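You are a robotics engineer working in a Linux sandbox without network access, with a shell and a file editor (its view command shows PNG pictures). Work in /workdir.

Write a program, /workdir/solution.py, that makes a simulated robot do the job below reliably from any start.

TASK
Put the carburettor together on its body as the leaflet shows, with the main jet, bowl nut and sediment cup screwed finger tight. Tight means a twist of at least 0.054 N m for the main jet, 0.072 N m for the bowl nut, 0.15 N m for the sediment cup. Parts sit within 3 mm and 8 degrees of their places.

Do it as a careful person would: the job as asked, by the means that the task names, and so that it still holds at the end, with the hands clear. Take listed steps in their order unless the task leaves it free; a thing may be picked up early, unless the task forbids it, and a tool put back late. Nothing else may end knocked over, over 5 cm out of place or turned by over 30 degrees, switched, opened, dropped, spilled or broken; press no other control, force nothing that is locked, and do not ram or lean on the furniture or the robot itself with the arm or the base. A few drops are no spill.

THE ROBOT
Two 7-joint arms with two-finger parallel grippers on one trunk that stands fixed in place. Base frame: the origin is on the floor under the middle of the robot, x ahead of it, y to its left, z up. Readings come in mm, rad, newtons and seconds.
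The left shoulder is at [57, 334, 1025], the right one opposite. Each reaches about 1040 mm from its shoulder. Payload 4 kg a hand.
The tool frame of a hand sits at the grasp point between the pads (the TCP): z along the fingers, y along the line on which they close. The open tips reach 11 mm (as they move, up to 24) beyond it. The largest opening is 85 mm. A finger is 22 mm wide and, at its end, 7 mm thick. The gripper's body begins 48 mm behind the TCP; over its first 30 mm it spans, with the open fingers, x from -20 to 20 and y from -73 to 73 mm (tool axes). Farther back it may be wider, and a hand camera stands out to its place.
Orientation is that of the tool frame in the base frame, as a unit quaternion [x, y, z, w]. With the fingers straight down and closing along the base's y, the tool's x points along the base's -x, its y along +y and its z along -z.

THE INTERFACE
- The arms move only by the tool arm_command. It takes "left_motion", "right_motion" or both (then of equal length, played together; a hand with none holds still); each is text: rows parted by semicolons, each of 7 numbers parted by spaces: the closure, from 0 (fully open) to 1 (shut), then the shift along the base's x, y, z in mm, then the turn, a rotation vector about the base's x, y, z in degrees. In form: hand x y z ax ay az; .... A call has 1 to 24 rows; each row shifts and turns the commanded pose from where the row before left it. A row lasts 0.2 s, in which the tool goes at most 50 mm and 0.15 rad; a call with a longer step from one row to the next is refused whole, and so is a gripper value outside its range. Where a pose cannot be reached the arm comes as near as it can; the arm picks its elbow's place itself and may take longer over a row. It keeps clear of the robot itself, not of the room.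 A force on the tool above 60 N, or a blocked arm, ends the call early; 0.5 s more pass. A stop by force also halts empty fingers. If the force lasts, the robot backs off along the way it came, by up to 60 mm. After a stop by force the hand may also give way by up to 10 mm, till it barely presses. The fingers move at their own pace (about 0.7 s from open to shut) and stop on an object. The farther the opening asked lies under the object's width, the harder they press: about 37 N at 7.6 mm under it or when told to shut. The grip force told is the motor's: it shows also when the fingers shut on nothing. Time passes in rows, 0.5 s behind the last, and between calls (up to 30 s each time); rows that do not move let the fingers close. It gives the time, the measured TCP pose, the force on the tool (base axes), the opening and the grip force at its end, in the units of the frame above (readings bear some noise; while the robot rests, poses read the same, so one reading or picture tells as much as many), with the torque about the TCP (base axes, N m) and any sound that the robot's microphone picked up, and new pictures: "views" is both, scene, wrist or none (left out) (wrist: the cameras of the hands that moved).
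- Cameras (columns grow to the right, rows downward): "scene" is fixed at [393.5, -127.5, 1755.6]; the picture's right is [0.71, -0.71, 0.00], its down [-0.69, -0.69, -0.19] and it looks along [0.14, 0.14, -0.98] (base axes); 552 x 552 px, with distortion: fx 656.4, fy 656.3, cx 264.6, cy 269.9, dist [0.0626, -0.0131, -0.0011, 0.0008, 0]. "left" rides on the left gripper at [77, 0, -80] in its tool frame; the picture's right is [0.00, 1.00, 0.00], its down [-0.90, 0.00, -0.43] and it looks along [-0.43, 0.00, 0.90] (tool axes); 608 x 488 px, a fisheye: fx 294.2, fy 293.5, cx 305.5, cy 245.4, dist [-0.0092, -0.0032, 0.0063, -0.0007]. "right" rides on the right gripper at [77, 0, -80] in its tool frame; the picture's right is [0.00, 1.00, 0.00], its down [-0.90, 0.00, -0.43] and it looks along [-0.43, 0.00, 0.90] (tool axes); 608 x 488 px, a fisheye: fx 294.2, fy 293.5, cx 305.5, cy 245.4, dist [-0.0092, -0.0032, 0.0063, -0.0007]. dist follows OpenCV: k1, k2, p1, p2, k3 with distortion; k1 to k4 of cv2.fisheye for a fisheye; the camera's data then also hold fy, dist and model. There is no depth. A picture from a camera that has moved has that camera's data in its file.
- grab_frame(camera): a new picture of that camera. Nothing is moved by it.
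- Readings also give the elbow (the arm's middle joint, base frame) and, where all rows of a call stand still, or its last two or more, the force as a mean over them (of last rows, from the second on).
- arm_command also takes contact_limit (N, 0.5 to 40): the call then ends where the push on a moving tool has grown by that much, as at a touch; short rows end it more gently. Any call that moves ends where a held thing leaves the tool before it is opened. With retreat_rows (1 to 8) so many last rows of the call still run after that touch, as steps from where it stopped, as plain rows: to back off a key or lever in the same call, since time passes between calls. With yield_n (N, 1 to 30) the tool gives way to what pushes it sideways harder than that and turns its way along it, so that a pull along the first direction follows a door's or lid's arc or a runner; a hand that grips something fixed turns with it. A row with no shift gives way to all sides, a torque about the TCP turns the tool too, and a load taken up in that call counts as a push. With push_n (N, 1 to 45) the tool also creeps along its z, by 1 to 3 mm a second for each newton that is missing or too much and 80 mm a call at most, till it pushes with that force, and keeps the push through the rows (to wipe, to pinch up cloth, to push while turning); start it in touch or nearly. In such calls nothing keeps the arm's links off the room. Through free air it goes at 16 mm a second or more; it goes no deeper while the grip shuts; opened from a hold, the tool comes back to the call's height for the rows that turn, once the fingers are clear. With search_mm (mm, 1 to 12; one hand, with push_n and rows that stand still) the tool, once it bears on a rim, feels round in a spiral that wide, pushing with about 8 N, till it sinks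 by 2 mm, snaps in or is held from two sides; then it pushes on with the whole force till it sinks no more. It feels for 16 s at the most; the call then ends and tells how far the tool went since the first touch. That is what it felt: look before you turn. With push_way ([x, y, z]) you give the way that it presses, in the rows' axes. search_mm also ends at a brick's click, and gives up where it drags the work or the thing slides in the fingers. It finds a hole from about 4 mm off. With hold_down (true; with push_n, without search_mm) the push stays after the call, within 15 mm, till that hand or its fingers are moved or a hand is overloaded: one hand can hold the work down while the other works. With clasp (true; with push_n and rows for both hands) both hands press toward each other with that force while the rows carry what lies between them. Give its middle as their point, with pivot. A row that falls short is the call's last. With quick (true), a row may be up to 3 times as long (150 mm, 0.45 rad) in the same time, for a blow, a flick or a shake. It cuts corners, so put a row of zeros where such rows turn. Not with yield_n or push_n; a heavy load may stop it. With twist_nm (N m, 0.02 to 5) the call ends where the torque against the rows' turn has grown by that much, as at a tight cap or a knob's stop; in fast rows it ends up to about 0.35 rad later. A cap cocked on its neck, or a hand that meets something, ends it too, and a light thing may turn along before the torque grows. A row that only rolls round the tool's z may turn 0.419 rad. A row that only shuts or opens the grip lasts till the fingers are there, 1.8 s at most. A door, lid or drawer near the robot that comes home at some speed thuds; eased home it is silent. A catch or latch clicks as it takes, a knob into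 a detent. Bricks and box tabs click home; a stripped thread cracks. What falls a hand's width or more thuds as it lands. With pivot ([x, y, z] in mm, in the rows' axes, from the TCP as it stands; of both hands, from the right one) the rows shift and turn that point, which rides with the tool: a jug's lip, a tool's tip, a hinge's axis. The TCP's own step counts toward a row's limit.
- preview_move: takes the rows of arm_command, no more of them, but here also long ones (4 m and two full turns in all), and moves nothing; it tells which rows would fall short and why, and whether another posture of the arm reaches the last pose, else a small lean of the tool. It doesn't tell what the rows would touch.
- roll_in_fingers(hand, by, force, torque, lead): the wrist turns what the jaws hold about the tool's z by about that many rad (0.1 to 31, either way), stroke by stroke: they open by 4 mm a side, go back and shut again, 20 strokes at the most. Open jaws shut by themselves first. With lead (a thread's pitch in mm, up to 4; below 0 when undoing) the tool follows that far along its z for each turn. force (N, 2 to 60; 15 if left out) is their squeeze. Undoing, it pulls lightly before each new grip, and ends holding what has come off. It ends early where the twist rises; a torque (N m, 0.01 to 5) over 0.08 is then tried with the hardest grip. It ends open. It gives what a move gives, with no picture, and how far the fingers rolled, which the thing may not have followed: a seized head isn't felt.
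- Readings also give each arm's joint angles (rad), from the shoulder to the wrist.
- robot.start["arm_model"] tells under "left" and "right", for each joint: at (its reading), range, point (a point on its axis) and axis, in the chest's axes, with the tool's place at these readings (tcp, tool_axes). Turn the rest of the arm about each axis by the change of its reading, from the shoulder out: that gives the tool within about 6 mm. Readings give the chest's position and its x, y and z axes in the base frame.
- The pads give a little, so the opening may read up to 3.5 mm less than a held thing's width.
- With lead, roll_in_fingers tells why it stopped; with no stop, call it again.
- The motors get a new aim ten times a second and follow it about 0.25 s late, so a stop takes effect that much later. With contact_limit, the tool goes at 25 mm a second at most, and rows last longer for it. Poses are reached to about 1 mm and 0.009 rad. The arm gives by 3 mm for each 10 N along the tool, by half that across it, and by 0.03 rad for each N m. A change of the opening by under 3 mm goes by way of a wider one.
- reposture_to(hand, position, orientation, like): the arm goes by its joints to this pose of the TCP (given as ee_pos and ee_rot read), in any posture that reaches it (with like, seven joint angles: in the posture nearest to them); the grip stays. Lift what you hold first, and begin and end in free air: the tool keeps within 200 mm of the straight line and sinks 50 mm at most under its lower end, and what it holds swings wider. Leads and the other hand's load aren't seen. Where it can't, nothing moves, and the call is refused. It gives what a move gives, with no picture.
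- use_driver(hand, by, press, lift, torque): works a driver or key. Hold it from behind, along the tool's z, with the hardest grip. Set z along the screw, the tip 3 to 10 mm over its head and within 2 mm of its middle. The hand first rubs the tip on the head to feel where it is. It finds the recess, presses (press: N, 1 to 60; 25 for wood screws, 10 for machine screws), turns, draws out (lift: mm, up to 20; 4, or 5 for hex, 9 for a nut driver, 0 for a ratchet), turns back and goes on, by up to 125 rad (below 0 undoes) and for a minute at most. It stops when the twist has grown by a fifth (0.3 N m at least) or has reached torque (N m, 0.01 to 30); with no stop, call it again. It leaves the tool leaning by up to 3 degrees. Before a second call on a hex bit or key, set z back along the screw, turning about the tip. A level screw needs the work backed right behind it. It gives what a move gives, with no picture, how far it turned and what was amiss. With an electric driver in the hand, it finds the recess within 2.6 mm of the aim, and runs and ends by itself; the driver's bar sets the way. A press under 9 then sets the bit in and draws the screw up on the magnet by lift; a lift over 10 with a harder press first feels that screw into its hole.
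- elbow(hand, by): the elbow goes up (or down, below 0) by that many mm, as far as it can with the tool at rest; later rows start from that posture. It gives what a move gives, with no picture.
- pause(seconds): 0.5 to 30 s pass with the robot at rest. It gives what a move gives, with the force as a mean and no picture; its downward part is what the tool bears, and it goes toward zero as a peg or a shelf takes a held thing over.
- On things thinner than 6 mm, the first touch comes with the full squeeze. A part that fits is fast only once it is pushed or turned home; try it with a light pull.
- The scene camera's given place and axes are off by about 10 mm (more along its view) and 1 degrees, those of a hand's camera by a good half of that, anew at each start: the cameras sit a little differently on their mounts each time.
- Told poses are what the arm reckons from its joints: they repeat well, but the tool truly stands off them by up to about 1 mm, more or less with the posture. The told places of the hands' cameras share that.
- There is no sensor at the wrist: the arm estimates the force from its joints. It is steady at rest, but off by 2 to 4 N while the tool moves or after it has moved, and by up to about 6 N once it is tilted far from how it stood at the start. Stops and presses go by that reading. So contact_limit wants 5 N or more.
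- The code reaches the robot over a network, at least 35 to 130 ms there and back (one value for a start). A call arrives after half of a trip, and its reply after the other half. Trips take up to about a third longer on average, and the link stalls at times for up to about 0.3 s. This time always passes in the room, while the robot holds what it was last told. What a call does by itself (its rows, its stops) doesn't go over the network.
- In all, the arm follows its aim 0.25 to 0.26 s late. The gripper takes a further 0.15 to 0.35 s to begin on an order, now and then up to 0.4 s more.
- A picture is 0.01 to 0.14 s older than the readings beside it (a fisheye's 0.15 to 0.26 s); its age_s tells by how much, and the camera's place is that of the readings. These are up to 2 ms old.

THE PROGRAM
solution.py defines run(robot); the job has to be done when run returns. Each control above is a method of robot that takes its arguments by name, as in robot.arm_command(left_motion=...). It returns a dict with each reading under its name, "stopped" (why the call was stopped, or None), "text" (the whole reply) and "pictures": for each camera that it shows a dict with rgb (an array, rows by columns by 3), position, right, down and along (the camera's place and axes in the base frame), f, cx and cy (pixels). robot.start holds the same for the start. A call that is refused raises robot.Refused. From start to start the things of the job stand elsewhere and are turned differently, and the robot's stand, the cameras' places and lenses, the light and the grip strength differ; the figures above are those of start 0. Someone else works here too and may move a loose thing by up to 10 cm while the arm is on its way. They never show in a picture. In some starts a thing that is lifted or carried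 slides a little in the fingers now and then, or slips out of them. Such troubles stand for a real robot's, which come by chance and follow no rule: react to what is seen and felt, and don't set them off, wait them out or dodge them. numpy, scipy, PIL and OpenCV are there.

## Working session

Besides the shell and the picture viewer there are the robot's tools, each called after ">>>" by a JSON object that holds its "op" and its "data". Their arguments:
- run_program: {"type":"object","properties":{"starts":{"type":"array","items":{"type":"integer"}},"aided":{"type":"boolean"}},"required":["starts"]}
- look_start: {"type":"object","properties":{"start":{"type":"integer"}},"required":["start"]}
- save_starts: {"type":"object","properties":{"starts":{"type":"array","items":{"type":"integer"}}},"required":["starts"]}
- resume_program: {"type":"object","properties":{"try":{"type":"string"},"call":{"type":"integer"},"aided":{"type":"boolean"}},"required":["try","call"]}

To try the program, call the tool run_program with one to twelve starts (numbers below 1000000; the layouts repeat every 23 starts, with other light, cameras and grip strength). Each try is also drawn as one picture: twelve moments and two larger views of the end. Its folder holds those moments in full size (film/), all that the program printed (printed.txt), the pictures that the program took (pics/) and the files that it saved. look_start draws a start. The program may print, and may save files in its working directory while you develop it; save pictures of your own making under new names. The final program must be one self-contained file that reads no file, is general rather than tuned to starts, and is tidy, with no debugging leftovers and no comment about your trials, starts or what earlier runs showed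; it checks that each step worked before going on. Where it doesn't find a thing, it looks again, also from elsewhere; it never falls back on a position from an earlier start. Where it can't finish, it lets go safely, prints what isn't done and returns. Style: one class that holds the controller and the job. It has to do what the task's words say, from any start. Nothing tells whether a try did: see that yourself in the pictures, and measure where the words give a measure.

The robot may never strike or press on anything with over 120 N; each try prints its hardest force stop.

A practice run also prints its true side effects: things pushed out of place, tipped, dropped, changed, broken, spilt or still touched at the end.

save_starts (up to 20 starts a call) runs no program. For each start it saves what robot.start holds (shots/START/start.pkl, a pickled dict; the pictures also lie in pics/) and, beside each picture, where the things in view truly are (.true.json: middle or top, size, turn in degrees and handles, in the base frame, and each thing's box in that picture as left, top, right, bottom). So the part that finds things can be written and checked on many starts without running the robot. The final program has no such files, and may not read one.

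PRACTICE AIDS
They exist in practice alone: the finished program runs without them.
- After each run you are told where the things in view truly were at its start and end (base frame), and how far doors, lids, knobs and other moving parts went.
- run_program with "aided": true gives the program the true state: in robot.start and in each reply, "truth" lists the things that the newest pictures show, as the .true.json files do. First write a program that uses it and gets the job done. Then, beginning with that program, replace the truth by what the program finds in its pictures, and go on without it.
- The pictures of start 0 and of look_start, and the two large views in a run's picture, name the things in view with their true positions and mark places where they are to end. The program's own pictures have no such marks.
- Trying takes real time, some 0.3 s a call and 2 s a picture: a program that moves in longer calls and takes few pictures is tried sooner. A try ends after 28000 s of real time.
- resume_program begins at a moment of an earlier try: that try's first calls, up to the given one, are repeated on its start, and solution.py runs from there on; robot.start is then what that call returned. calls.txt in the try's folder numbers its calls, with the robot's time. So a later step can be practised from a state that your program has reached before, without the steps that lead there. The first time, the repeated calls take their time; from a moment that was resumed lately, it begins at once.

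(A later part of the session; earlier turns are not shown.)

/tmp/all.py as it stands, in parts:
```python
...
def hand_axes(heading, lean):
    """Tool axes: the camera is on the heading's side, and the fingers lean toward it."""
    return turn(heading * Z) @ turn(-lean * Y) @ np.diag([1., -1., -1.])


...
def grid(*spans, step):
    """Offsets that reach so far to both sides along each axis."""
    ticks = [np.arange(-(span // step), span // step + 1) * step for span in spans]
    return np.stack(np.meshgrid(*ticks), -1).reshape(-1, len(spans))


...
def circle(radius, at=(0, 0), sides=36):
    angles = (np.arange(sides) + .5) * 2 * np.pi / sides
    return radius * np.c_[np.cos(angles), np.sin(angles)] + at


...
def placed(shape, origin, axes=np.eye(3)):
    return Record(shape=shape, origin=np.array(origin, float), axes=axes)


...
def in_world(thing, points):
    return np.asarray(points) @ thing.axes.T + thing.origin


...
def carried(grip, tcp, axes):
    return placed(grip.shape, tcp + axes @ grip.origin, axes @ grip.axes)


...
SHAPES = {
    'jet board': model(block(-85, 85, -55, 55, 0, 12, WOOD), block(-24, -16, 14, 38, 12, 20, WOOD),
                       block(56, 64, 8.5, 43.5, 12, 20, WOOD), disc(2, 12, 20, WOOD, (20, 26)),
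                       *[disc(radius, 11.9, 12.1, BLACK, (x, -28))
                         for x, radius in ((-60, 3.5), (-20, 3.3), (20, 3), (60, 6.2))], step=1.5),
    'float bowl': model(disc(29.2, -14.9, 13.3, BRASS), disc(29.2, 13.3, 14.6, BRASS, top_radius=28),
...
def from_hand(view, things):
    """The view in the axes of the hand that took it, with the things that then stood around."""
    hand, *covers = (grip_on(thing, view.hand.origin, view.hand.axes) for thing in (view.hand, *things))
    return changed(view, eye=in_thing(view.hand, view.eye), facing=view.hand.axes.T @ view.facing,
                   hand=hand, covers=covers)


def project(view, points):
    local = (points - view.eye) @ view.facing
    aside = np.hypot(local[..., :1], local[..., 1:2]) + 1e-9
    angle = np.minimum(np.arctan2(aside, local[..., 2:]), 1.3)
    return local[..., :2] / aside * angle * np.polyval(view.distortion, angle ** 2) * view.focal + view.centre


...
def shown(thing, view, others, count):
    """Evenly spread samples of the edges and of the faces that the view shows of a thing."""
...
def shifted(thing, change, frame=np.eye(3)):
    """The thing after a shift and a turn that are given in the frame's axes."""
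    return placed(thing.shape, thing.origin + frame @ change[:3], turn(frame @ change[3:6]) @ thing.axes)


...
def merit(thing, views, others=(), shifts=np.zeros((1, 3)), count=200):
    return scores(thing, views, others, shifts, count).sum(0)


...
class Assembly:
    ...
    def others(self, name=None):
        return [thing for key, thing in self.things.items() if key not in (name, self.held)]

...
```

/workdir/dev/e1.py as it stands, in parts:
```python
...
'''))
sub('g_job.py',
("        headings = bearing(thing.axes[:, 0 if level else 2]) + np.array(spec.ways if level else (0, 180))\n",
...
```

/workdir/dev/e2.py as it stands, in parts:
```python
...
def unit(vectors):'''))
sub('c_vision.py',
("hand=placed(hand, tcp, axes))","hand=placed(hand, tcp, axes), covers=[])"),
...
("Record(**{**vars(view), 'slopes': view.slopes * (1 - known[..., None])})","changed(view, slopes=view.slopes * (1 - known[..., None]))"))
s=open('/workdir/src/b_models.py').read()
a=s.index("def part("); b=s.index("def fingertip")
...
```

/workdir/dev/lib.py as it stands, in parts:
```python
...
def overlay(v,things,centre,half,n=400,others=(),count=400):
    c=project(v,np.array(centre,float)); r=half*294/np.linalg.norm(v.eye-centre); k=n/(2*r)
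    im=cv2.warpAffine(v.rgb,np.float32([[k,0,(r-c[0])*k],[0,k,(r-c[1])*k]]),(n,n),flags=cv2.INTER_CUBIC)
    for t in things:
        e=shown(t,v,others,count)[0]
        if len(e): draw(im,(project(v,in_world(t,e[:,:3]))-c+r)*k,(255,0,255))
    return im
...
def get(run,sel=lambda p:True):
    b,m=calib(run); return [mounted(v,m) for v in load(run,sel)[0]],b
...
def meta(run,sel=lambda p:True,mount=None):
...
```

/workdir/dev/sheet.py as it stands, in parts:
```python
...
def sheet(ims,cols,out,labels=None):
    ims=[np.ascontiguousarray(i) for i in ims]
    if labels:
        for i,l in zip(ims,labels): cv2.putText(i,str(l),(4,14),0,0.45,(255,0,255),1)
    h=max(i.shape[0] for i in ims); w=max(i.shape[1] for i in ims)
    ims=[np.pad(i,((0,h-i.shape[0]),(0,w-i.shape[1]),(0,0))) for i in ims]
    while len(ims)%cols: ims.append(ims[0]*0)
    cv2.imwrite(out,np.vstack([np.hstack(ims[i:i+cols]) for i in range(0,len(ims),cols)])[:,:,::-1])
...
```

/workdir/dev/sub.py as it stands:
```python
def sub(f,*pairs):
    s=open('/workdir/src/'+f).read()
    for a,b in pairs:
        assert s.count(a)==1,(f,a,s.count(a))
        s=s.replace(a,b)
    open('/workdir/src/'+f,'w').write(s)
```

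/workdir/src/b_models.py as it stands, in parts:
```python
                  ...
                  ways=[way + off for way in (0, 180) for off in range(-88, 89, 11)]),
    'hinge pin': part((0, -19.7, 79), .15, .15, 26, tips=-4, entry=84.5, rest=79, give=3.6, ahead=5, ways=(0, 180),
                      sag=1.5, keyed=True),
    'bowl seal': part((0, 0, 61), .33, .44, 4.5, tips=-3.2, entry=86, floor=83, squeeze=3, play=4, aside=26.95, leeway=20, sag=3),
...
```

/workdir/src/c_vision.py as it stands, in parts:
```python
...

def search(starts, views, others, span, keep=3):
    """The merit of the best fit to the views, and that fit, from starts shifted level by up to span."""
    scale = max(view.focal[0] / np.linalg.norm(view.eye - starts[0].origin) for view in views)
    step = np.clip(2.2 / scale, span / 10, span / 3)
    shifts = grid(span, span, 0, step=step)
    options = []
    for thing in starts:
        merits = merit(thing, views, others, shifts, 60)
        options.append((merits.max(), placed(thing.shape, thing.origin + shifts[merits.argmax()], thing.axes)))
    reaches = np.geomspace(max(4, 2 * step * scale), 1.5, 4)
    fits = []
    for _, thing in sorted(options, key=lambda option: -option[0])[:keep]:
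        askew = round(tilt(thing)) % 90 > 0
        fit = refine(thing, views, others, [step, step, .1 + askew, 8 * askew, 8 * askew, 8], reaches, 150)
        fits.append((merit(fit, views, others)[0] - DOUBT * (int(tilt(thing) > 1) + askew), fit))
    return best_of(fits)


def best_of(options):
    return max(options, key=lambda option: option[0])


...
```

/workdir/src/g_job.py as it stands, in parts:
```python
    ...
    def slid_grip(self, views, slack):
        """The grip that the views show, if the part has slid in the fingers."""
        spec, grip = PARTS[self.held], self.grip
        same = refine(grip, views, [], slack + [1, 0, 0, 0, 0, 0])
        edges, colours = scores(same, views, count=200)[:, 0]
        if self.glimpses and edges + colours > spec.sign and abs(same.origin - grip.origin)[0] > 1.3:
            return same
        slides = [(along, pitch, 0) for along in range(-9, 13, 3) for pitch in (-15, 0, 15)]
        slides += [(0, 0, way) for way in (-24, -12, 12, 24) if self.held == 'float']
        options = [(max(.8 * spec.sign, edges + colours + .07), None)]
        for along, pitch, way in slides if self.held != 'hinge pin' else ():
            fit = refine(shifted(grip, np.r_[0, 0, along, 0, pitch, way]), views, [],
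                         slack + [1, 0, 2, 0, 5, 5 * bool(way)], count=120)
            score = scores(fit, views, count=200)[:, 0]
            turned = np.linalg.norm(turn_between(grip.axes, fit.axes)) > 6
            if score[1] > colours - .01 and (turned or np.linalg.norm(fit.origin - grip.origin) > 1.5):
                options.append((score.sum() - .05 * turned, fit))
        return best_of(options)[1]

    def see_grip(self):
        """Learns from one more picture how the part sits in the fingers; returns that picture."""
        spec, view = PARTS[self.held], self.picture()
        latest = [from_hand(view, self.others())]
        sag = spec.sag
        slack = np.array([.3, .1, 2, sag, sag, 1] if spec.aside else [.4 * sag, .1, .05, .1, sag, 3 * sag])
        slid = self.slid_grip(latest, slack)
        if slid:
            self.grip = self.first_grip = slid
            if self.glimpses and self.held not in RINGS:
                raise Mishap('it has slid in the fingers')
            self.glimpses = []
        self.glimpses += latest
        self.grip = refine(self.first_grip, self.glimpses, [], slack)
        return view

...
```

View /workdir/v/a.png

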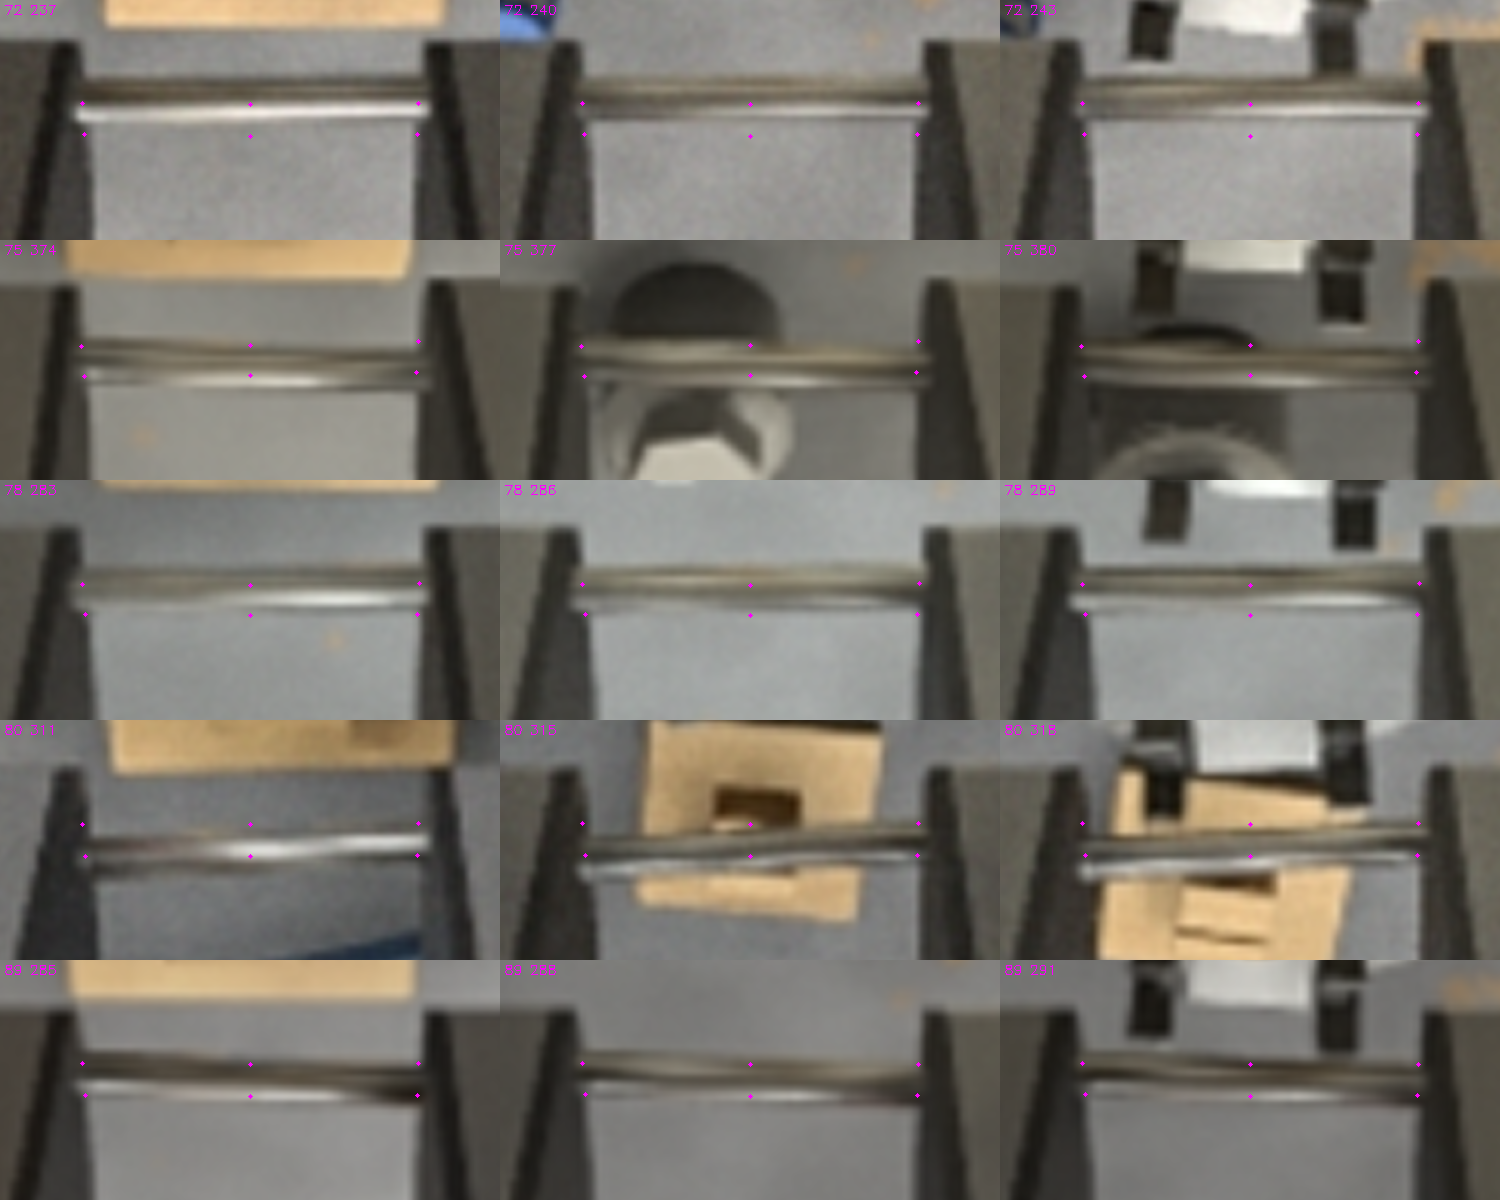

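```bash
cd /workdir/dev; cat > t2.py <<'E'
from lib import *
ims=[];lab=[]
for r in sorted(glob.glob('/workdir/runs/046_*')):
    r=os.path.basename(r)
    V=meta(r,lambda p:p['part']=='hinge pin' and p.get('held')=='hinge pin' and p.get('grip') is not None)
    G=[];z=None
    for v in V:
        if z is None or abs(v.p['grip'][0][2]-z)>.5: G=[]; z=v.p['grip'][0][2]
        if len(G)>=3: continue
        g=placed(SHAPES['hinge pin'],[5,0,z],hand_axes(180,0).T)
        h=from_hand(v,[x for k,x in v.things.items() if k!='hinge pin']); G.append(h)
        xs=np.arange(-3,3.01,.1); ys=np.arange(-6,6.1,1)
        out=[]
        for W in [h],G:
            M=np.array([merit(shifted(g,np.r_[0,0,0,0,0,y]),W,(),xs[:,None]*X) for y in ys])
            i,j=np.unravel_index(M.argmax(),M.shape); 
            far=M[:,abs(xs-xs[j])>.6].max()
            out.append('x %.1f yaw %+.0f m %.2f (other %.2f)'%(5+xs[j],ys[i],M.max(),far))
        f=shifted(g,np.r_[xs[j],0,0,0,0,ys[i]])
        print(r[-2:],v.n,*out,sep=' | ')
        if len(G)==3:
            n=carried(f,v.p['P'],v.p['R'])
            im=overlay(v,[],n.origin,18,500)[130:370]
            c=project(v,n.origin); rr=18*294/np.linalg.norm(v.eye-n.origin); k=500/(2*rr)
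            for e in shown(n,v,[],30)[0]:
                u=(project(v,in_world(n,e[:3]))-c+rr)*k-[0,130]
                cv2.circle(im,tuple(u.round().astype(int)),2,(255,0,255),-1)
            ims.append(im); lab.append(f'{r[-2:]} {v.n}')
sheet(ims,3,'/workdir/v/a.png',lab)
E
python3 t2.py
```

```text
72 | 237 | x 6.7 yaw -2 m 0.54 (other 0.51) | x 6.7 yaw -2 m 0.54 (other 0.51)
72 | 240 | x 7.6 yaw +0 m 0.41 (other 0.41) | x 7.0 yaw +0 m 0.48 (other 0.46)
72 | 243 | x 6.9 yaw +0 m 0.42 (other 0.37) | x 7.0 yaw +0 m 0.45 (other 0.43)
73 | 265 | x 4.2 yaw +0 m 0.56 (other 0.55) | x 4.2 yaw +0 m 0.56 (other 0.55)
73 | 268 | x 4.4 yaw +0 m 0.34 (other 0.31) | x 4.4 yaw +0 m 0.45 (other 0.41)
73 | 271 | x 4.5 yaw +0 m 0.38 (other 0.33) | x 4.4 yaw +0 m 0.42 (other 0.38)
75 | 374 | x 4.7 yaw +5 m 0.42 (other 0.39) | x 4.7 yaw +5 m 0.42 (other 0.39)
75 | 377 | x 4.3 yaw +6 m 0.31 (other 0.30) | x 4.5 yaw +6 m 0.36 (other 0.34)
75 | 380 | x 4.3 yaw +2 m 0.39 (other 0.37) | x 4.2 yaw +5 m 0.36 (other 0.35)
78 | 283 | x 6.2 yaw +0 m 0.44 (other 0.41) | x 6.2 yaw +0 m 0.44 (other 0.41)
78 | 286 | x 6.7 yaw +0 m 0.46 (other 0.44) | x 6.2 yaw +0 m 0.45 (other 0.43)
78 | 289 | x 6.8 yaw +0 m 0.48 (other 0.48) | x 6.2 yaw +0 m 0.46 (other 0.45)
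78 | 367 | x 4.0 yaw +0 m 0.63 (other 0.58) | x 4.0 yaw +0 m 0.63 (other 0.58)
78 | 370 | x 3.3 yaw +0 m 0.44 (other 0.41) | x 3.6 yaw +0 m 0.51 (other 0.51)
78 | 373 | x 4.7 yaw +1 m 0.42 (other 0.41) | x 4.4 yaw +1 m 0.47 (other 0.47)
80 | 311 | x 3.9 yaw +0 m 0.37 (other 0.32) | x 3.9 yaw +0 m 0.37 (other 0.32)
80 | 315 | x 3.6 yaw -1 m 0.30 (other 0.27) | x 3.8 yaw -1 m 0.33 (other 0.29)
80 | 318 | x 3.7 yaw +0 m 0.32 (other 0.31) | x 3.8 yaw +0 m 0.33 (other 0.29)
82 | 252 | x 6.8 yaw -3 m 0.46 (other 0.45) | x 6.8 yaw -3 m 0.46 (other 0.45)
82 | 255 | x 6.3 yaw +0 m 0.30 (other 0.30) | x 5.8 yaw -2 m 0.37 (other 0.37)
82 | 258 | x 5.3 yaw -2 m 0.32 (other 0.30) | x 5.8 yaw -2 m 0.35 (other 0.34)
84 | 360 | x 5.4 yaw +0 m 0.42 (other 0.39) | x 5.4 yaw +0 m 0.42 (other 0.39)
84 | 363 | x 4.4 yaw +0 m 0.39 (other 0.33) | x 4.8 yaw -2 m 0.37 (other 0.34)
84 | 366 | x 4.7 yaw +0 m 0.44 (other 0.40) | x 4.6 yaw +0 m 0.39 (other 0.37)
85 | 231 | x 4.8 yaw +3 m 0.50 (other 0.45) | x 4.8 yaw +3 m 0.50 (other 0.45)
85 | 234 | x 4.8 yaw +3 m 0.42 (other 0.38) | x 4.8 yaw +3 m 0.46 (other 0.41)
85 | 237 | x 4.7 yaw +3 m 0.40 (other 0.36) | x 4.7 yaw +3 m 0.44 (other 0.39)
89 | 285 | x 5.9 yaw +3 m 0.50 (other 0.47) | x 5.9 yaw +3 m 0.50 (other 0.47)
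89 | 288 | x 5.9 yaw +2 m 0.41 (other 0.39) | x 5.9 yaw +2 m 0.46 (other 0.43)
89 | 291 | x 5.5 yaw +2 m 0.38 (other 0.37) | x 5.8 yaw +2 m 0.43 (other 0.40)
```

View /workdir/v/a.png

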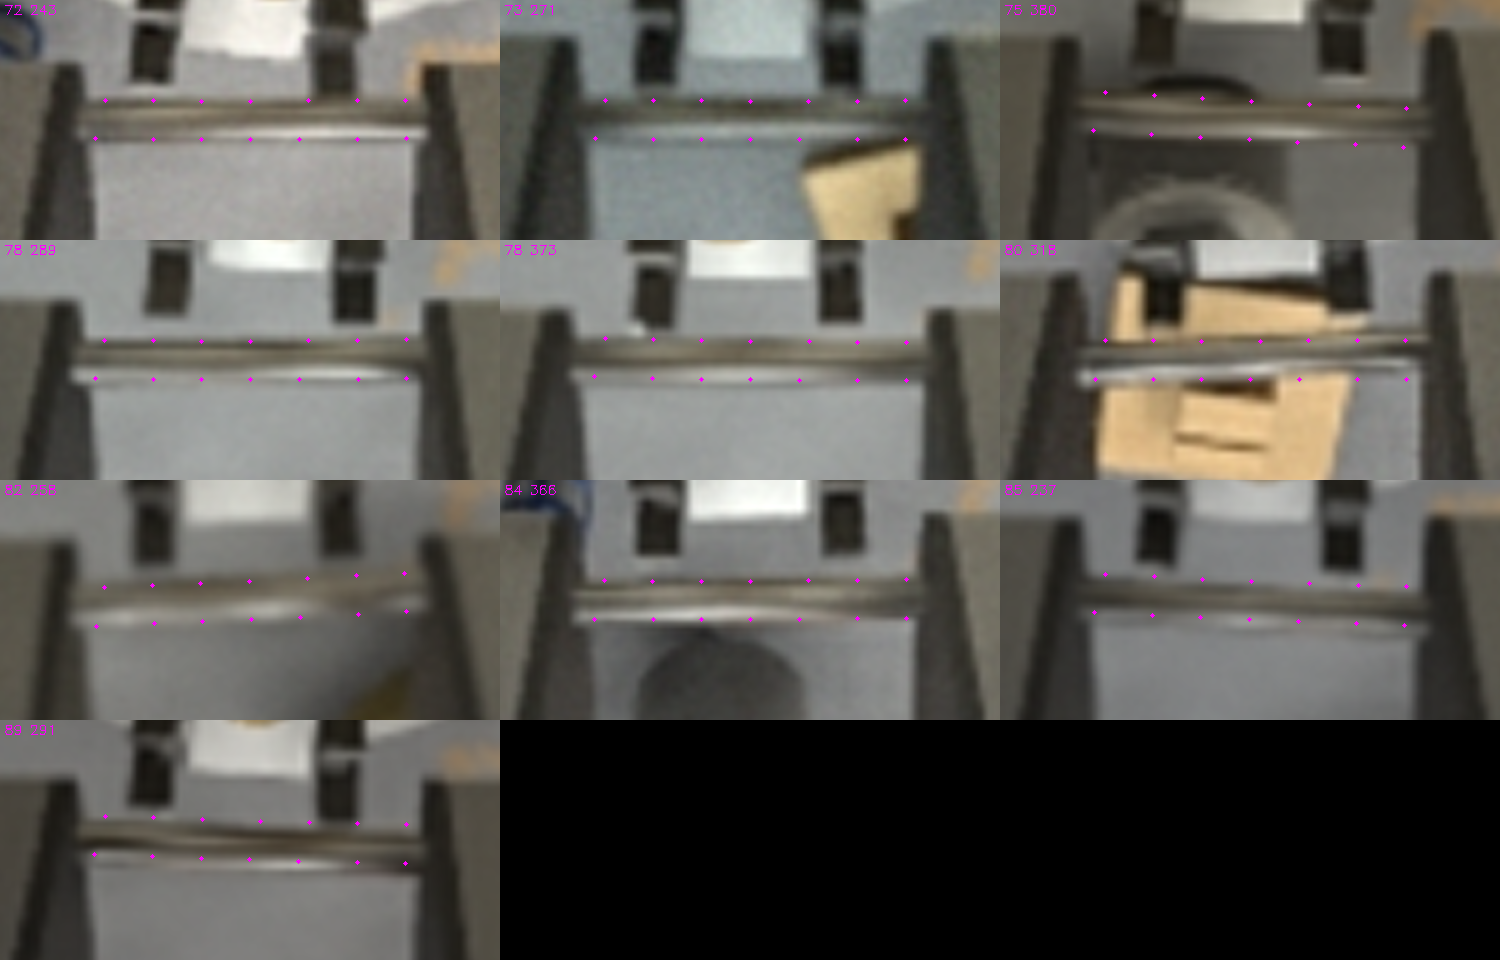

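```bash
cd /workdir/dev; cat > e.py <<'E'
from sub import sub
sub('c_vision.py',('''def search(starts,''','''def scan(thing, views):
    """The thing at the best of small shifts along x and turns about z; unlike refine, it is not misled by a gleam."""
    shifts = grid(3, 0, 0, step=.1)
    options = []
    for way in range(-5, 6):
        merits = merit(shifted(thing, np.r_[0, 0, 0, way * Z]), views, (), shifts)
        options.append((merits.max() - .002 * way ** 2, shifted(thing, np.r_[shifts[merits.argmax()], way * Z])))
    return best_of(options)[1]


def search(starts,'''))
sub('g_job.py',('''        latest = [from_hand(view, self.others())]
        sag = spec.sag
''','''        latest = [from_hand(view, self.others())]
        if self.held == 'hinge pin':
            self.glimpses += latest
            self.grip = scan(self.first_grip, self.glimpses)
            return view
        sag = spec.sag
'''),("in slides if self.held != 'hinge pin' else ():","in slides:"))
sub('b_models.py',("""ahead=5, ways=(0, 180),
                      sag=1.5, keyed=True),""","""ahead=5, ways=(0, 180),
                      keyed=True),"""))
E
python3 e.py; cat > t2.py <<'E'
from lib import *
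for r in sorted(glob.glob('/workdir/runs/04[56]_*')):
    r=os.path.basename(r)
    try: V=meta(r,lambda p:p['part']=='hinge pin' and p.get('held')=='hinge pin' and p.get('grip') is not None)
    except Exception as e: print(r,e); continue
    G=[];z=None;o=[]
    for v in V:
        if z is None or abs(v.p['grip'][0][2]-z)>.5: G=[]; z=v.p['grip'][0][2]; o.append('|')
        if len(G)>=5: continue
        g=placed(SHAPES['hinge pin'],[5,0,z],hand_axes(180,0).T)
        h=from_hand(v,[x for k,x in v.things.items() if k!='hinge pin']); G.append(h)
        t=time.time(); f=scan(g,G); y=f.axes[:,1]
        o.append('%.1f/%+.0f'%(f.origin[0],-np.degrees(np.arcsin(y[0]*np.sign(y[1])))))
    print(r[-2:],*o)
E
python3 t2.py
```

```text
46 | 6.8/-0 6.8/-0 6.7/-0 6.7/-0 6.2/-0
47 | 5.4/-0 5.5/-0 5.6/-1
49
53
54 | 7.2/+1 7.9/-0 7.9/-0 7.8/+1
56 | 6.6/-0 7.1/-0 7.1/-0
57 | 4.1/-1 4.0/-1 4.0/-1
58 | 7.0/+2 6.9/+2 6.6/+2
60
61
62 | 7.0/-2 7.0/-1 6.9/-1
69
71
72 | 7.0/-0 7.0/-0 7.0/-0 6.8/-0 6.7/-0
73 | 4.2/-0 4.4/-0 4.4/-0
75 | 4.5/+2 5.1/+2 4.4/+2
78 | 6.2/-0 6.2/-0 6.2/-0 6.7/-0 6.7/-0 | 4.0/-0 3.6/-0 4.4/+1
80 | 3.9/-0 3.9/-0 3.8/-0
82 | 6.8/-2 5.6/-0 5.6/-0
84 | 5.4/-0 4.6/-0 4.6/-0
85 | 4.8/+2 4.8/+2 4.8/+2
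89 | 5.8/+2 5.9/+2 5.8/+2
```

```bash
cd /workdir/dev; cat > t2.py <<'E'
from lib import *
ims=[];lab=[]
for r in ['045_start46','045_start54','045_start56','045_start58','045_start62','046_start72']:
    V=meta(r,lambda p:p['part']=='hinge pin' and p.get('held')=='hinge pin' and p.get('grip') is not None)
    print(r,[v.p['grip'][0].round(1).tolist() for v in V[:4]])
    G=[from_hand(v,[x for k,x in v.things.items() if k!='hinge pin']) for v in V[:3]]
    f=scan(placed(SHAPES['hinge pin'],[5,0,V[0].p['grip'][0][2]],hand_axes(180,0).T),G)
    W=meta(r,lambda p:p['part']=='hinge pin' and p.get('held') is None and p['n']<V[0].n)[-1]
    for v,n in (W,W.things['hinge pin']),(V[0],carried(f,V[0].p['P'],V[0].p['R'])),(V[2],carried(f,V[2].p['P'],V[2].p['R'])):
        im=overlay(v,[],n.origin,18,500)[130:370]
        c=project(v,n.origin); rr=18*294/np.linalg.norm(v.eye-n.origin); k=500/(2*rr)
        for e in shown(n,v,[],30)[0]:
            u=(project(v,in_world(n,e[:3]))-c+rr)*k-[0,130]
            cv2.circle(im,tuple(u.round().astype(int)),2,(255,0,255),-1)
        ims.append(im); lab.append(f'{r[-2:]} {v.n}')
sheet(ims,3,'/workdir/v/a.png',lab)
E
python3 t2.py
```

```text
045_start46 [[4.2, 0.0, 18.7], [4.2, 0.0, 18.7], [4.2, 0.0, 18.7], [4.3, 0.0, 18.7]]
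045_start54 [[5.2, 0.0, 19.7], [5.9, -0.0, 19.7], [5.6, -0.0, 19.7], [5.6, -0.0, 19.7]]
045_start56 [[5.2, 0.0, 19.8], [5.2, -0.0, 19.8], [5.2, -0.0, 19.8]]
045_start58 [[5.1, -0.0, 19.8], [5.7, -0.0, 19.8], [6.1, -0.0, 19.8]]
045_start62 [[5.5, 0.0, 19.6], [5.7, 0.0, 19.6], [5.7, 0.0, 19.6]]
046_start72 [[5.5, 0.0, 19.4], [5.9, 0.0, 19.4], [5.9, 0.0, 19.4], [5.9, 0.0, 19.4]]
```

View /workdir/v/a.png

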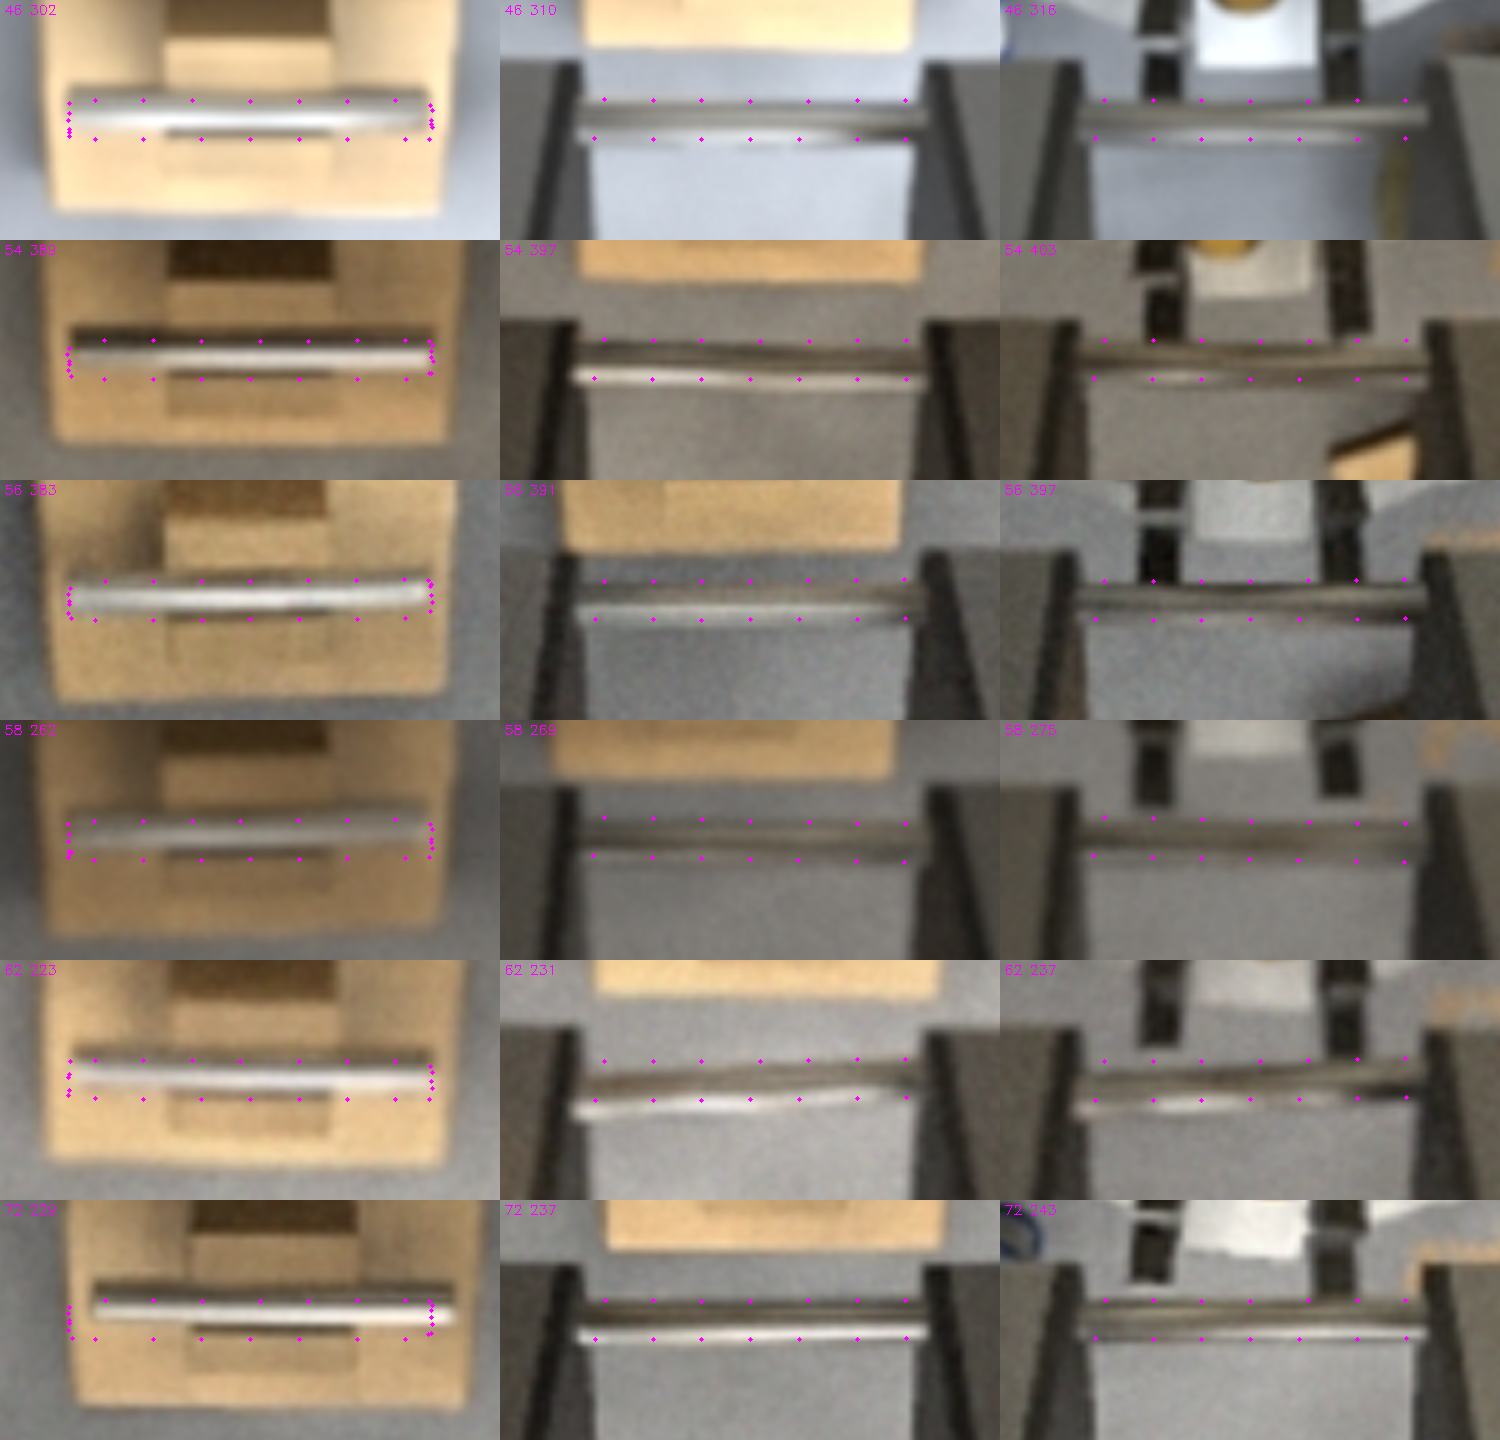

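```bash
cd /workdir; for r in 045_start46 045_start54 045_start56 045_start58 045_start62 046_start72 046_start89 046_start80; do echo == $r; awk '/CHECKPOINT hinge pin/{f=1} /CHECKPOINT bowl seal/{f=0} f' runs/$r/log.txt | grep -i -E "insert|short|mishap|seat|worth" | cut -c1-170 | head -14; done
```

```text
== 045_start46
> insert hinge pin
= bears hinge pin 84.5 short 5.5
= bears hinge pin 83.9 short 4.9
= bears hinge pin 84.6 short 5.6
= bears hinge pin 84.2 short 5.2
= bears hinge pin 84.1 short 5.1
= bears hinge pin 84.3 short 5.3
= bears hinge pin 81.5 short 2.5
> seated hinge pin
SEAT hinge pin 0.21 stuck 0.23 (array([-0.3 , -0.34,  1.88]), 3) | true (array([-0.31, -0.34,  0.04]), 15)
== 045_start54
> insert hinge pin
= bears hinge pin 84.5 short 5.5
= bears hinge pin 81.5 short 2.5
> seated hinge pin
SEAT hinge pin 0.20 stuck 0.24 (array([-0.73, -0.44,  2.59]), 4) | true (array([-0.15, -0.12,  0.34]), 15)
== 045_start56
> insert hinge pin
= bears hinge pin 81.6 short 2.6
> seated hinge pin
SEAT hinge pin 0.23 stuck 0.23 (array([-0.64, -0.85,  2.55]), 2) | true (array([-0.09, -0.7 ,  0.14]), 15)
== 045_start58
> insert hinge pin
> seated hinge pin
SEAT hinge pin 0.26 stuck 0.23 (array([-0.56, -0.51,  2.01]), 3) | true (array([-0.12,  0.16,  1.04]), 15)
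== 045_start62
> insert hinge pin
= bears hinge pin 81.5 short 2.5
> seated hinge pin
SEAT hinge pin 0.23 stuck 0.23 (array([-0.45, -0.5 ,  3.2 ]), 2) | true (array([-0.  , -0.09,  0.34]), 15)
== 046_start72
> insert hinge pin
= bears hinge pin 84.1 short 5.1
= bears hinge pin 84.3 short 5.3
= bears hinge pin 84.5 short 5.5
= bears hinge pin 84.3 short 5.3
= bears hinge pin 84.3 short 5.3
= bears hinge pin 83.9 short 4.9
= bears hinge pin 82.4 short 3.4
> seated hinge pin
SEAT hinge pin 0.22 stuck 0.26 (array([ 0.76, -0.46,  7.09]), 3) | true False
== 046_start89
> insert hinge pin
= bears hinge pin 81.5 short 2.5
> seated hinge pin
SEAT hinge pin 0.22 stuck 0.24 (array([-0.72, -1.39,  3.54]), 1) | true False
== 046_start80
> insert hinge pin
= bears hinge pin 79.2 short 0.2
> seated hinge pin
SEAT hinge pin 0.21 stuck 0.19 (array([-0.09, -0.59,  3.05]), 1) | true False
```

```bash
cd /workdir; sed -i "s/part((0, -19.7, 79)/part((0, -20, 79)/" src/b_models.py; awk 'length>120{print FILENAME": "FNR": "length": "$0}' src/*.py; python3 -m pyflakes --version; cat dev/harness.py
```

```text
src/b_models.py: 64: 123:          ways=range(0, 360, 10), leeway=3, turns=(0,), within=.4, sag=.3, reversible=False, keyed=False, pitch=0, twist=0):
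src/b_models.py: 88: 122:     'main jet': part((0, 0, 89), .19, None, 12, tips=-4.5, entry=94, rest=92, give=1.3, ways=FLATS, pitch=.8, twist=.054),
src/b_models.py: 95: 130:     'bowl seal': part((0, 0, 61), .33, .44, 4.5, tips=-3.2, entry=86, floor=83, squeeze=3, play=4, aside=26.95, leeway=20, sag=3),
src/b_models.py: 97: 124:     'fibre washer': part((0, 0, 93), .3, .38, 16, tips=-2.5, entry=104, rest=95.5, give=5.5, squeeze=10, leeway=60, sag=1.5,
src/b_models.py: 104: 123:     'sediment cup': part((*BOSS, 78.8), .2, None, 25.8, tips=-6.5, entry=98.5, rest=82.5, give=1.3, pitch=1.25, twist=.15)}
src/c_vision.py: 79: 123:     inside = (np.linalg.norm((pixels - view.centre) / view.focal, axis=1) < 1) & (abs(pixels - MIDDLE) < MIDDLE - 6).all(1)
src/e_motion.py: 16: 121:             if self.note(self.robot.arm_command(right_motion=motion, **options)) or 'out of reach' in self.state['text']:
src/e_motion.py: 104: 121:         return np.argmax([self.reachable(in_world(body, point) - fingertip(0) * axes[:, 2], axes) for axes in attitudes])
src/f_finding.py: 138: 126:             starts = [shifted(fits[0][1], np.r_[0, 0, 0, (half + way) * Z]) for half in (0, 180) for way in range(-12, 13, 4)]
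src/g_job.py: 70: 121:                 cost = each.cost + 2 * abs(skew) + roll / 40 + max(0, roll - 150) / 2 + off_key / 5 + 60 * (off_key > 45)
src/g_job.py: 425: 121:         if last and not spec.pitch and np.linalg.norm((in_thing(self.things['body'], last.origin) - spec.seat)[:2]) < 15:

MAXM=9
import sys, pickle, time, traceback, re
np.set_printoptions(precision=2, suppress=True, linewidth=200)
def snap(t): return (t.origin.copy(), t.axes.copy())
class Proxy:
    def __init__(s, robot, job): s.r=robot; s.job=job; s.start=robot.start; s.Refused=robot.Refused; s.n=0
    def __getattr__(s, name):
        def call(**kw):
            j=s.job
            if time.time()-getattr(j,'t0',time.time())>5400: print('TIME CAP'); raise SystemExit
            if j.meta and 'things' not in j.meta[-1]: j.flush()
            r=getattr(s.r,name)(**kw); s.n+=1
            for t in r.get('truth') or []: j.T[t['name']]=t
            if name!='grab_frame':
                rows=kw.get('right_motion','').count(';')+1; tx=r['text']
                extra=' | '.join(l for l in tx.split('\n') if not l.startswith(('left_','right_','right joints','chest','time_s','stopped: None')) and l.strip())
                R=Rotation.from_quat(r['right_ee_rot']).as_matrix()
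                print('   #%d %.0f'%(s.n,r['time_s']),name[:5],rows,'cl' if 'contact_limit' in kw else '',np.array(r['right_ee_pos']),np.round(heading_and_lean(R),1),'F',np.array(r['right_wrist_force']),'Tz',r['right_ft_torque'][2],'g',r['right_finger_gap'],r['right_finger_force'],extra[:170])
            else:
                p=dict(r['pictures']['right']); p.pop('rgb'); j.meta.append(dict(p,n=s.n,P=j.tcp,R=j.axes,gap=j.gap,stack='/'.join(f.name for f in traceback.extract_stack()[-7:-3] if f.name not in('w','<listcomp>')),part=j.part,truth=dict(j.T)))
            return r
        return call
class Dev(Assembly):
    def flush(s):
        s.meta[-1].update(things={k:snap(t) for k,t in s.things.items()},held=s.held,grip=s.grip and snap(s.grip),mount=s.mount); pickle.dump(s.meta,open('meta.pkl','wb'))
    def vs(s,name,t):
        T=s.T.get(name)
        return '%s at %s tilt %.0f'%(name,t.origin,tilt(t))+(' | err %s true tilt %s'%((t.origin-T['centre']).round(1),T['tilt']) if T else '')
    def report(s,name,worth,stuck,seat,views):
        print('SEAT %s %.2f stuck %.2f'%(name,worth,stuck[0]),stuck[1] and (stuck[1].origin-seat.origin,round(tilt(stuck[1]))),'| true',name in s.T and (in_thing(s.things['body'],np.array(s.T[name]['centre'],float))-PARTS[name].seat,s.T[name]['tilt']))
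    def feel_to(s,*a,**k):
        r=Assembly.feel_to(s,*a,**k)
        if s.held and s.state['stopped'] and s.tcp[2]>s.table+70:
            z=carried(s.grip,s.tcp,s.axes).origin[2]-s.table; print('= bears',s.held,'%.1f'%z,'short %.1f'%(z-PARTS[s.held].rest if PARTS[s.held].rest else r))
        return r
    def checkpoint(s,name):
        pickle.dump(dict(n=s.robot.n,name=name,things={k:snap(t) for k,t in s.things.items()},v={k:v for k,v in vars(s).items() if k not in('things','robot','views','meta','grip','first_grip','held','glimpses','park_left_hand','find_body','survey')}),open('ck_%s.pkl'%name.replace(' ','_'),'wb'))
        print('CHECKPOINT',name,s.robot.n,'cpu %.0f real %.0f'%(time.process_time(),time.time()-s.t0))
    def persist(s,name,*a):
        if s.skip and name!=s.skip: return True
        s.skip=None
        s.part=name; s.checkpoint(name)
        if s.stop==name: raise SystemExit
        return Assembly.persist(s,name,*a)
    def recover(s):
        s.mishaps=getattr(s,'mishaps',0)+1
        if s.mishaps>MAXM: raise SystemExit
        print('> recover'); Assembly.recover(s)
def trace(name,show):
    f=getattr(Assembly,name,None)
    if not f: return
    def w(s,*a,**k):
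        print('>',name,*[x for x in a if isinstance(x,str)]) if show is None else 0
        try: r=f(s,*a,**k)
        except Mishap:
            if name=='see_grip' and s.held: print('= SLID',s.grip.origin,np.round(s.grip.axes[:,2]*57.3,1)[:2],s.vs(s.held,carried(s.grip,s.tcp,s.axes)))
            raise
        if show: print('=',name,show(s,a,r))
        return r
    setattr(Dev,name,w)
for n in 'locate','pick','set_down','insert','screw','seated','look_over': trace(n,None)
trace('fit',lambda s,a,r:'%.2f '%r[0]+s.vs(a[0],r[1]))
trace('touch',lambda s,a,r:'%s %.2f'%(a[0],r))
trace('roll',lambda s,a,r:'%s %s'%(a,r))
trace('tighten',lambda s,a,r:'%s %s'%(a[0],r))
trace('spot_body',lambda s,a,r:'%.2f %s'%(r[0],r[1] and r[1].origin))
trace('fit_leaflet',lambda s,a,r:'%s true %s'%(in_world(s.things['leaflet'],[0,96,133]),s.T.get('carburettor leaflet',{}).get('centre')))
trace('tube_shows',lambda s,a,r:'%s'%r)
trace('survey',lambda s,a,r:'%s %s table %.2f missing %s'%(s.things['body'].origin,s.mount,s.table,[n for n in SHAPES if n not in s.things]))
trace('choose_grasp',lambda s,a,r:'%s cost %.0f direct %s %s'%(a[0],r[0],r[2],r[1] and (r[1].origin,np.round(heading_and_lean(r[1].axes.T)))))
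trace('see_grip',lambda s,a,r:'%s %s merit %.2f '%(s.grip.origin,np.round(s.grip.axes[:,2]*57.3,1)[:2],merit(s.grip,s.glimpses[-1:])[0])+s.vs(s.held,carried(s.grip,s.tcp,s.axes)))
def run(robot):
    out=sys.stdout; sys.stdout=open('log.txt','w',buffering=1)
    s=Dev.__new__(Dev); s.meta=[]; s.T={}; s.part=None; s.skip=None
    try:
        if RESUME and robot.start['time_s']>1:
            c=pickle.load(open(RESUME,'rb')); vars(s).update(c['v']); s.robot=Proxy(robot,s); s.robot.n=c['n']; s.held=s.grip=None; s.views=[]
            sh={**SHAPES,'body':BODY,'leaflet':LEAFLET}; s.things={k:placed(sh[k],*v) for k,v in c['things'].items()}
            s.skip=c['name']; s.park_left_hand=lambda:None
        else: s.__init__(Proxy(robot,s))
        s.stop=STOP; s.t0=time.time(); print('BEGIN',time.strftime('%H:%M:%S')); s.run()
    except SystemExit: pass
    except Exception: traceback.print_exc(file=sys.stdout); print('CRASH',traceback.format_exc()[-300:],file=out)
    if s.meta and 'things' not in s.meta[-1]: s.flush()
    print('END cpu %.0f real %.0f'%(time.process_time(),time.time()-s.t0))
python3.13: No module named pyflakes
```

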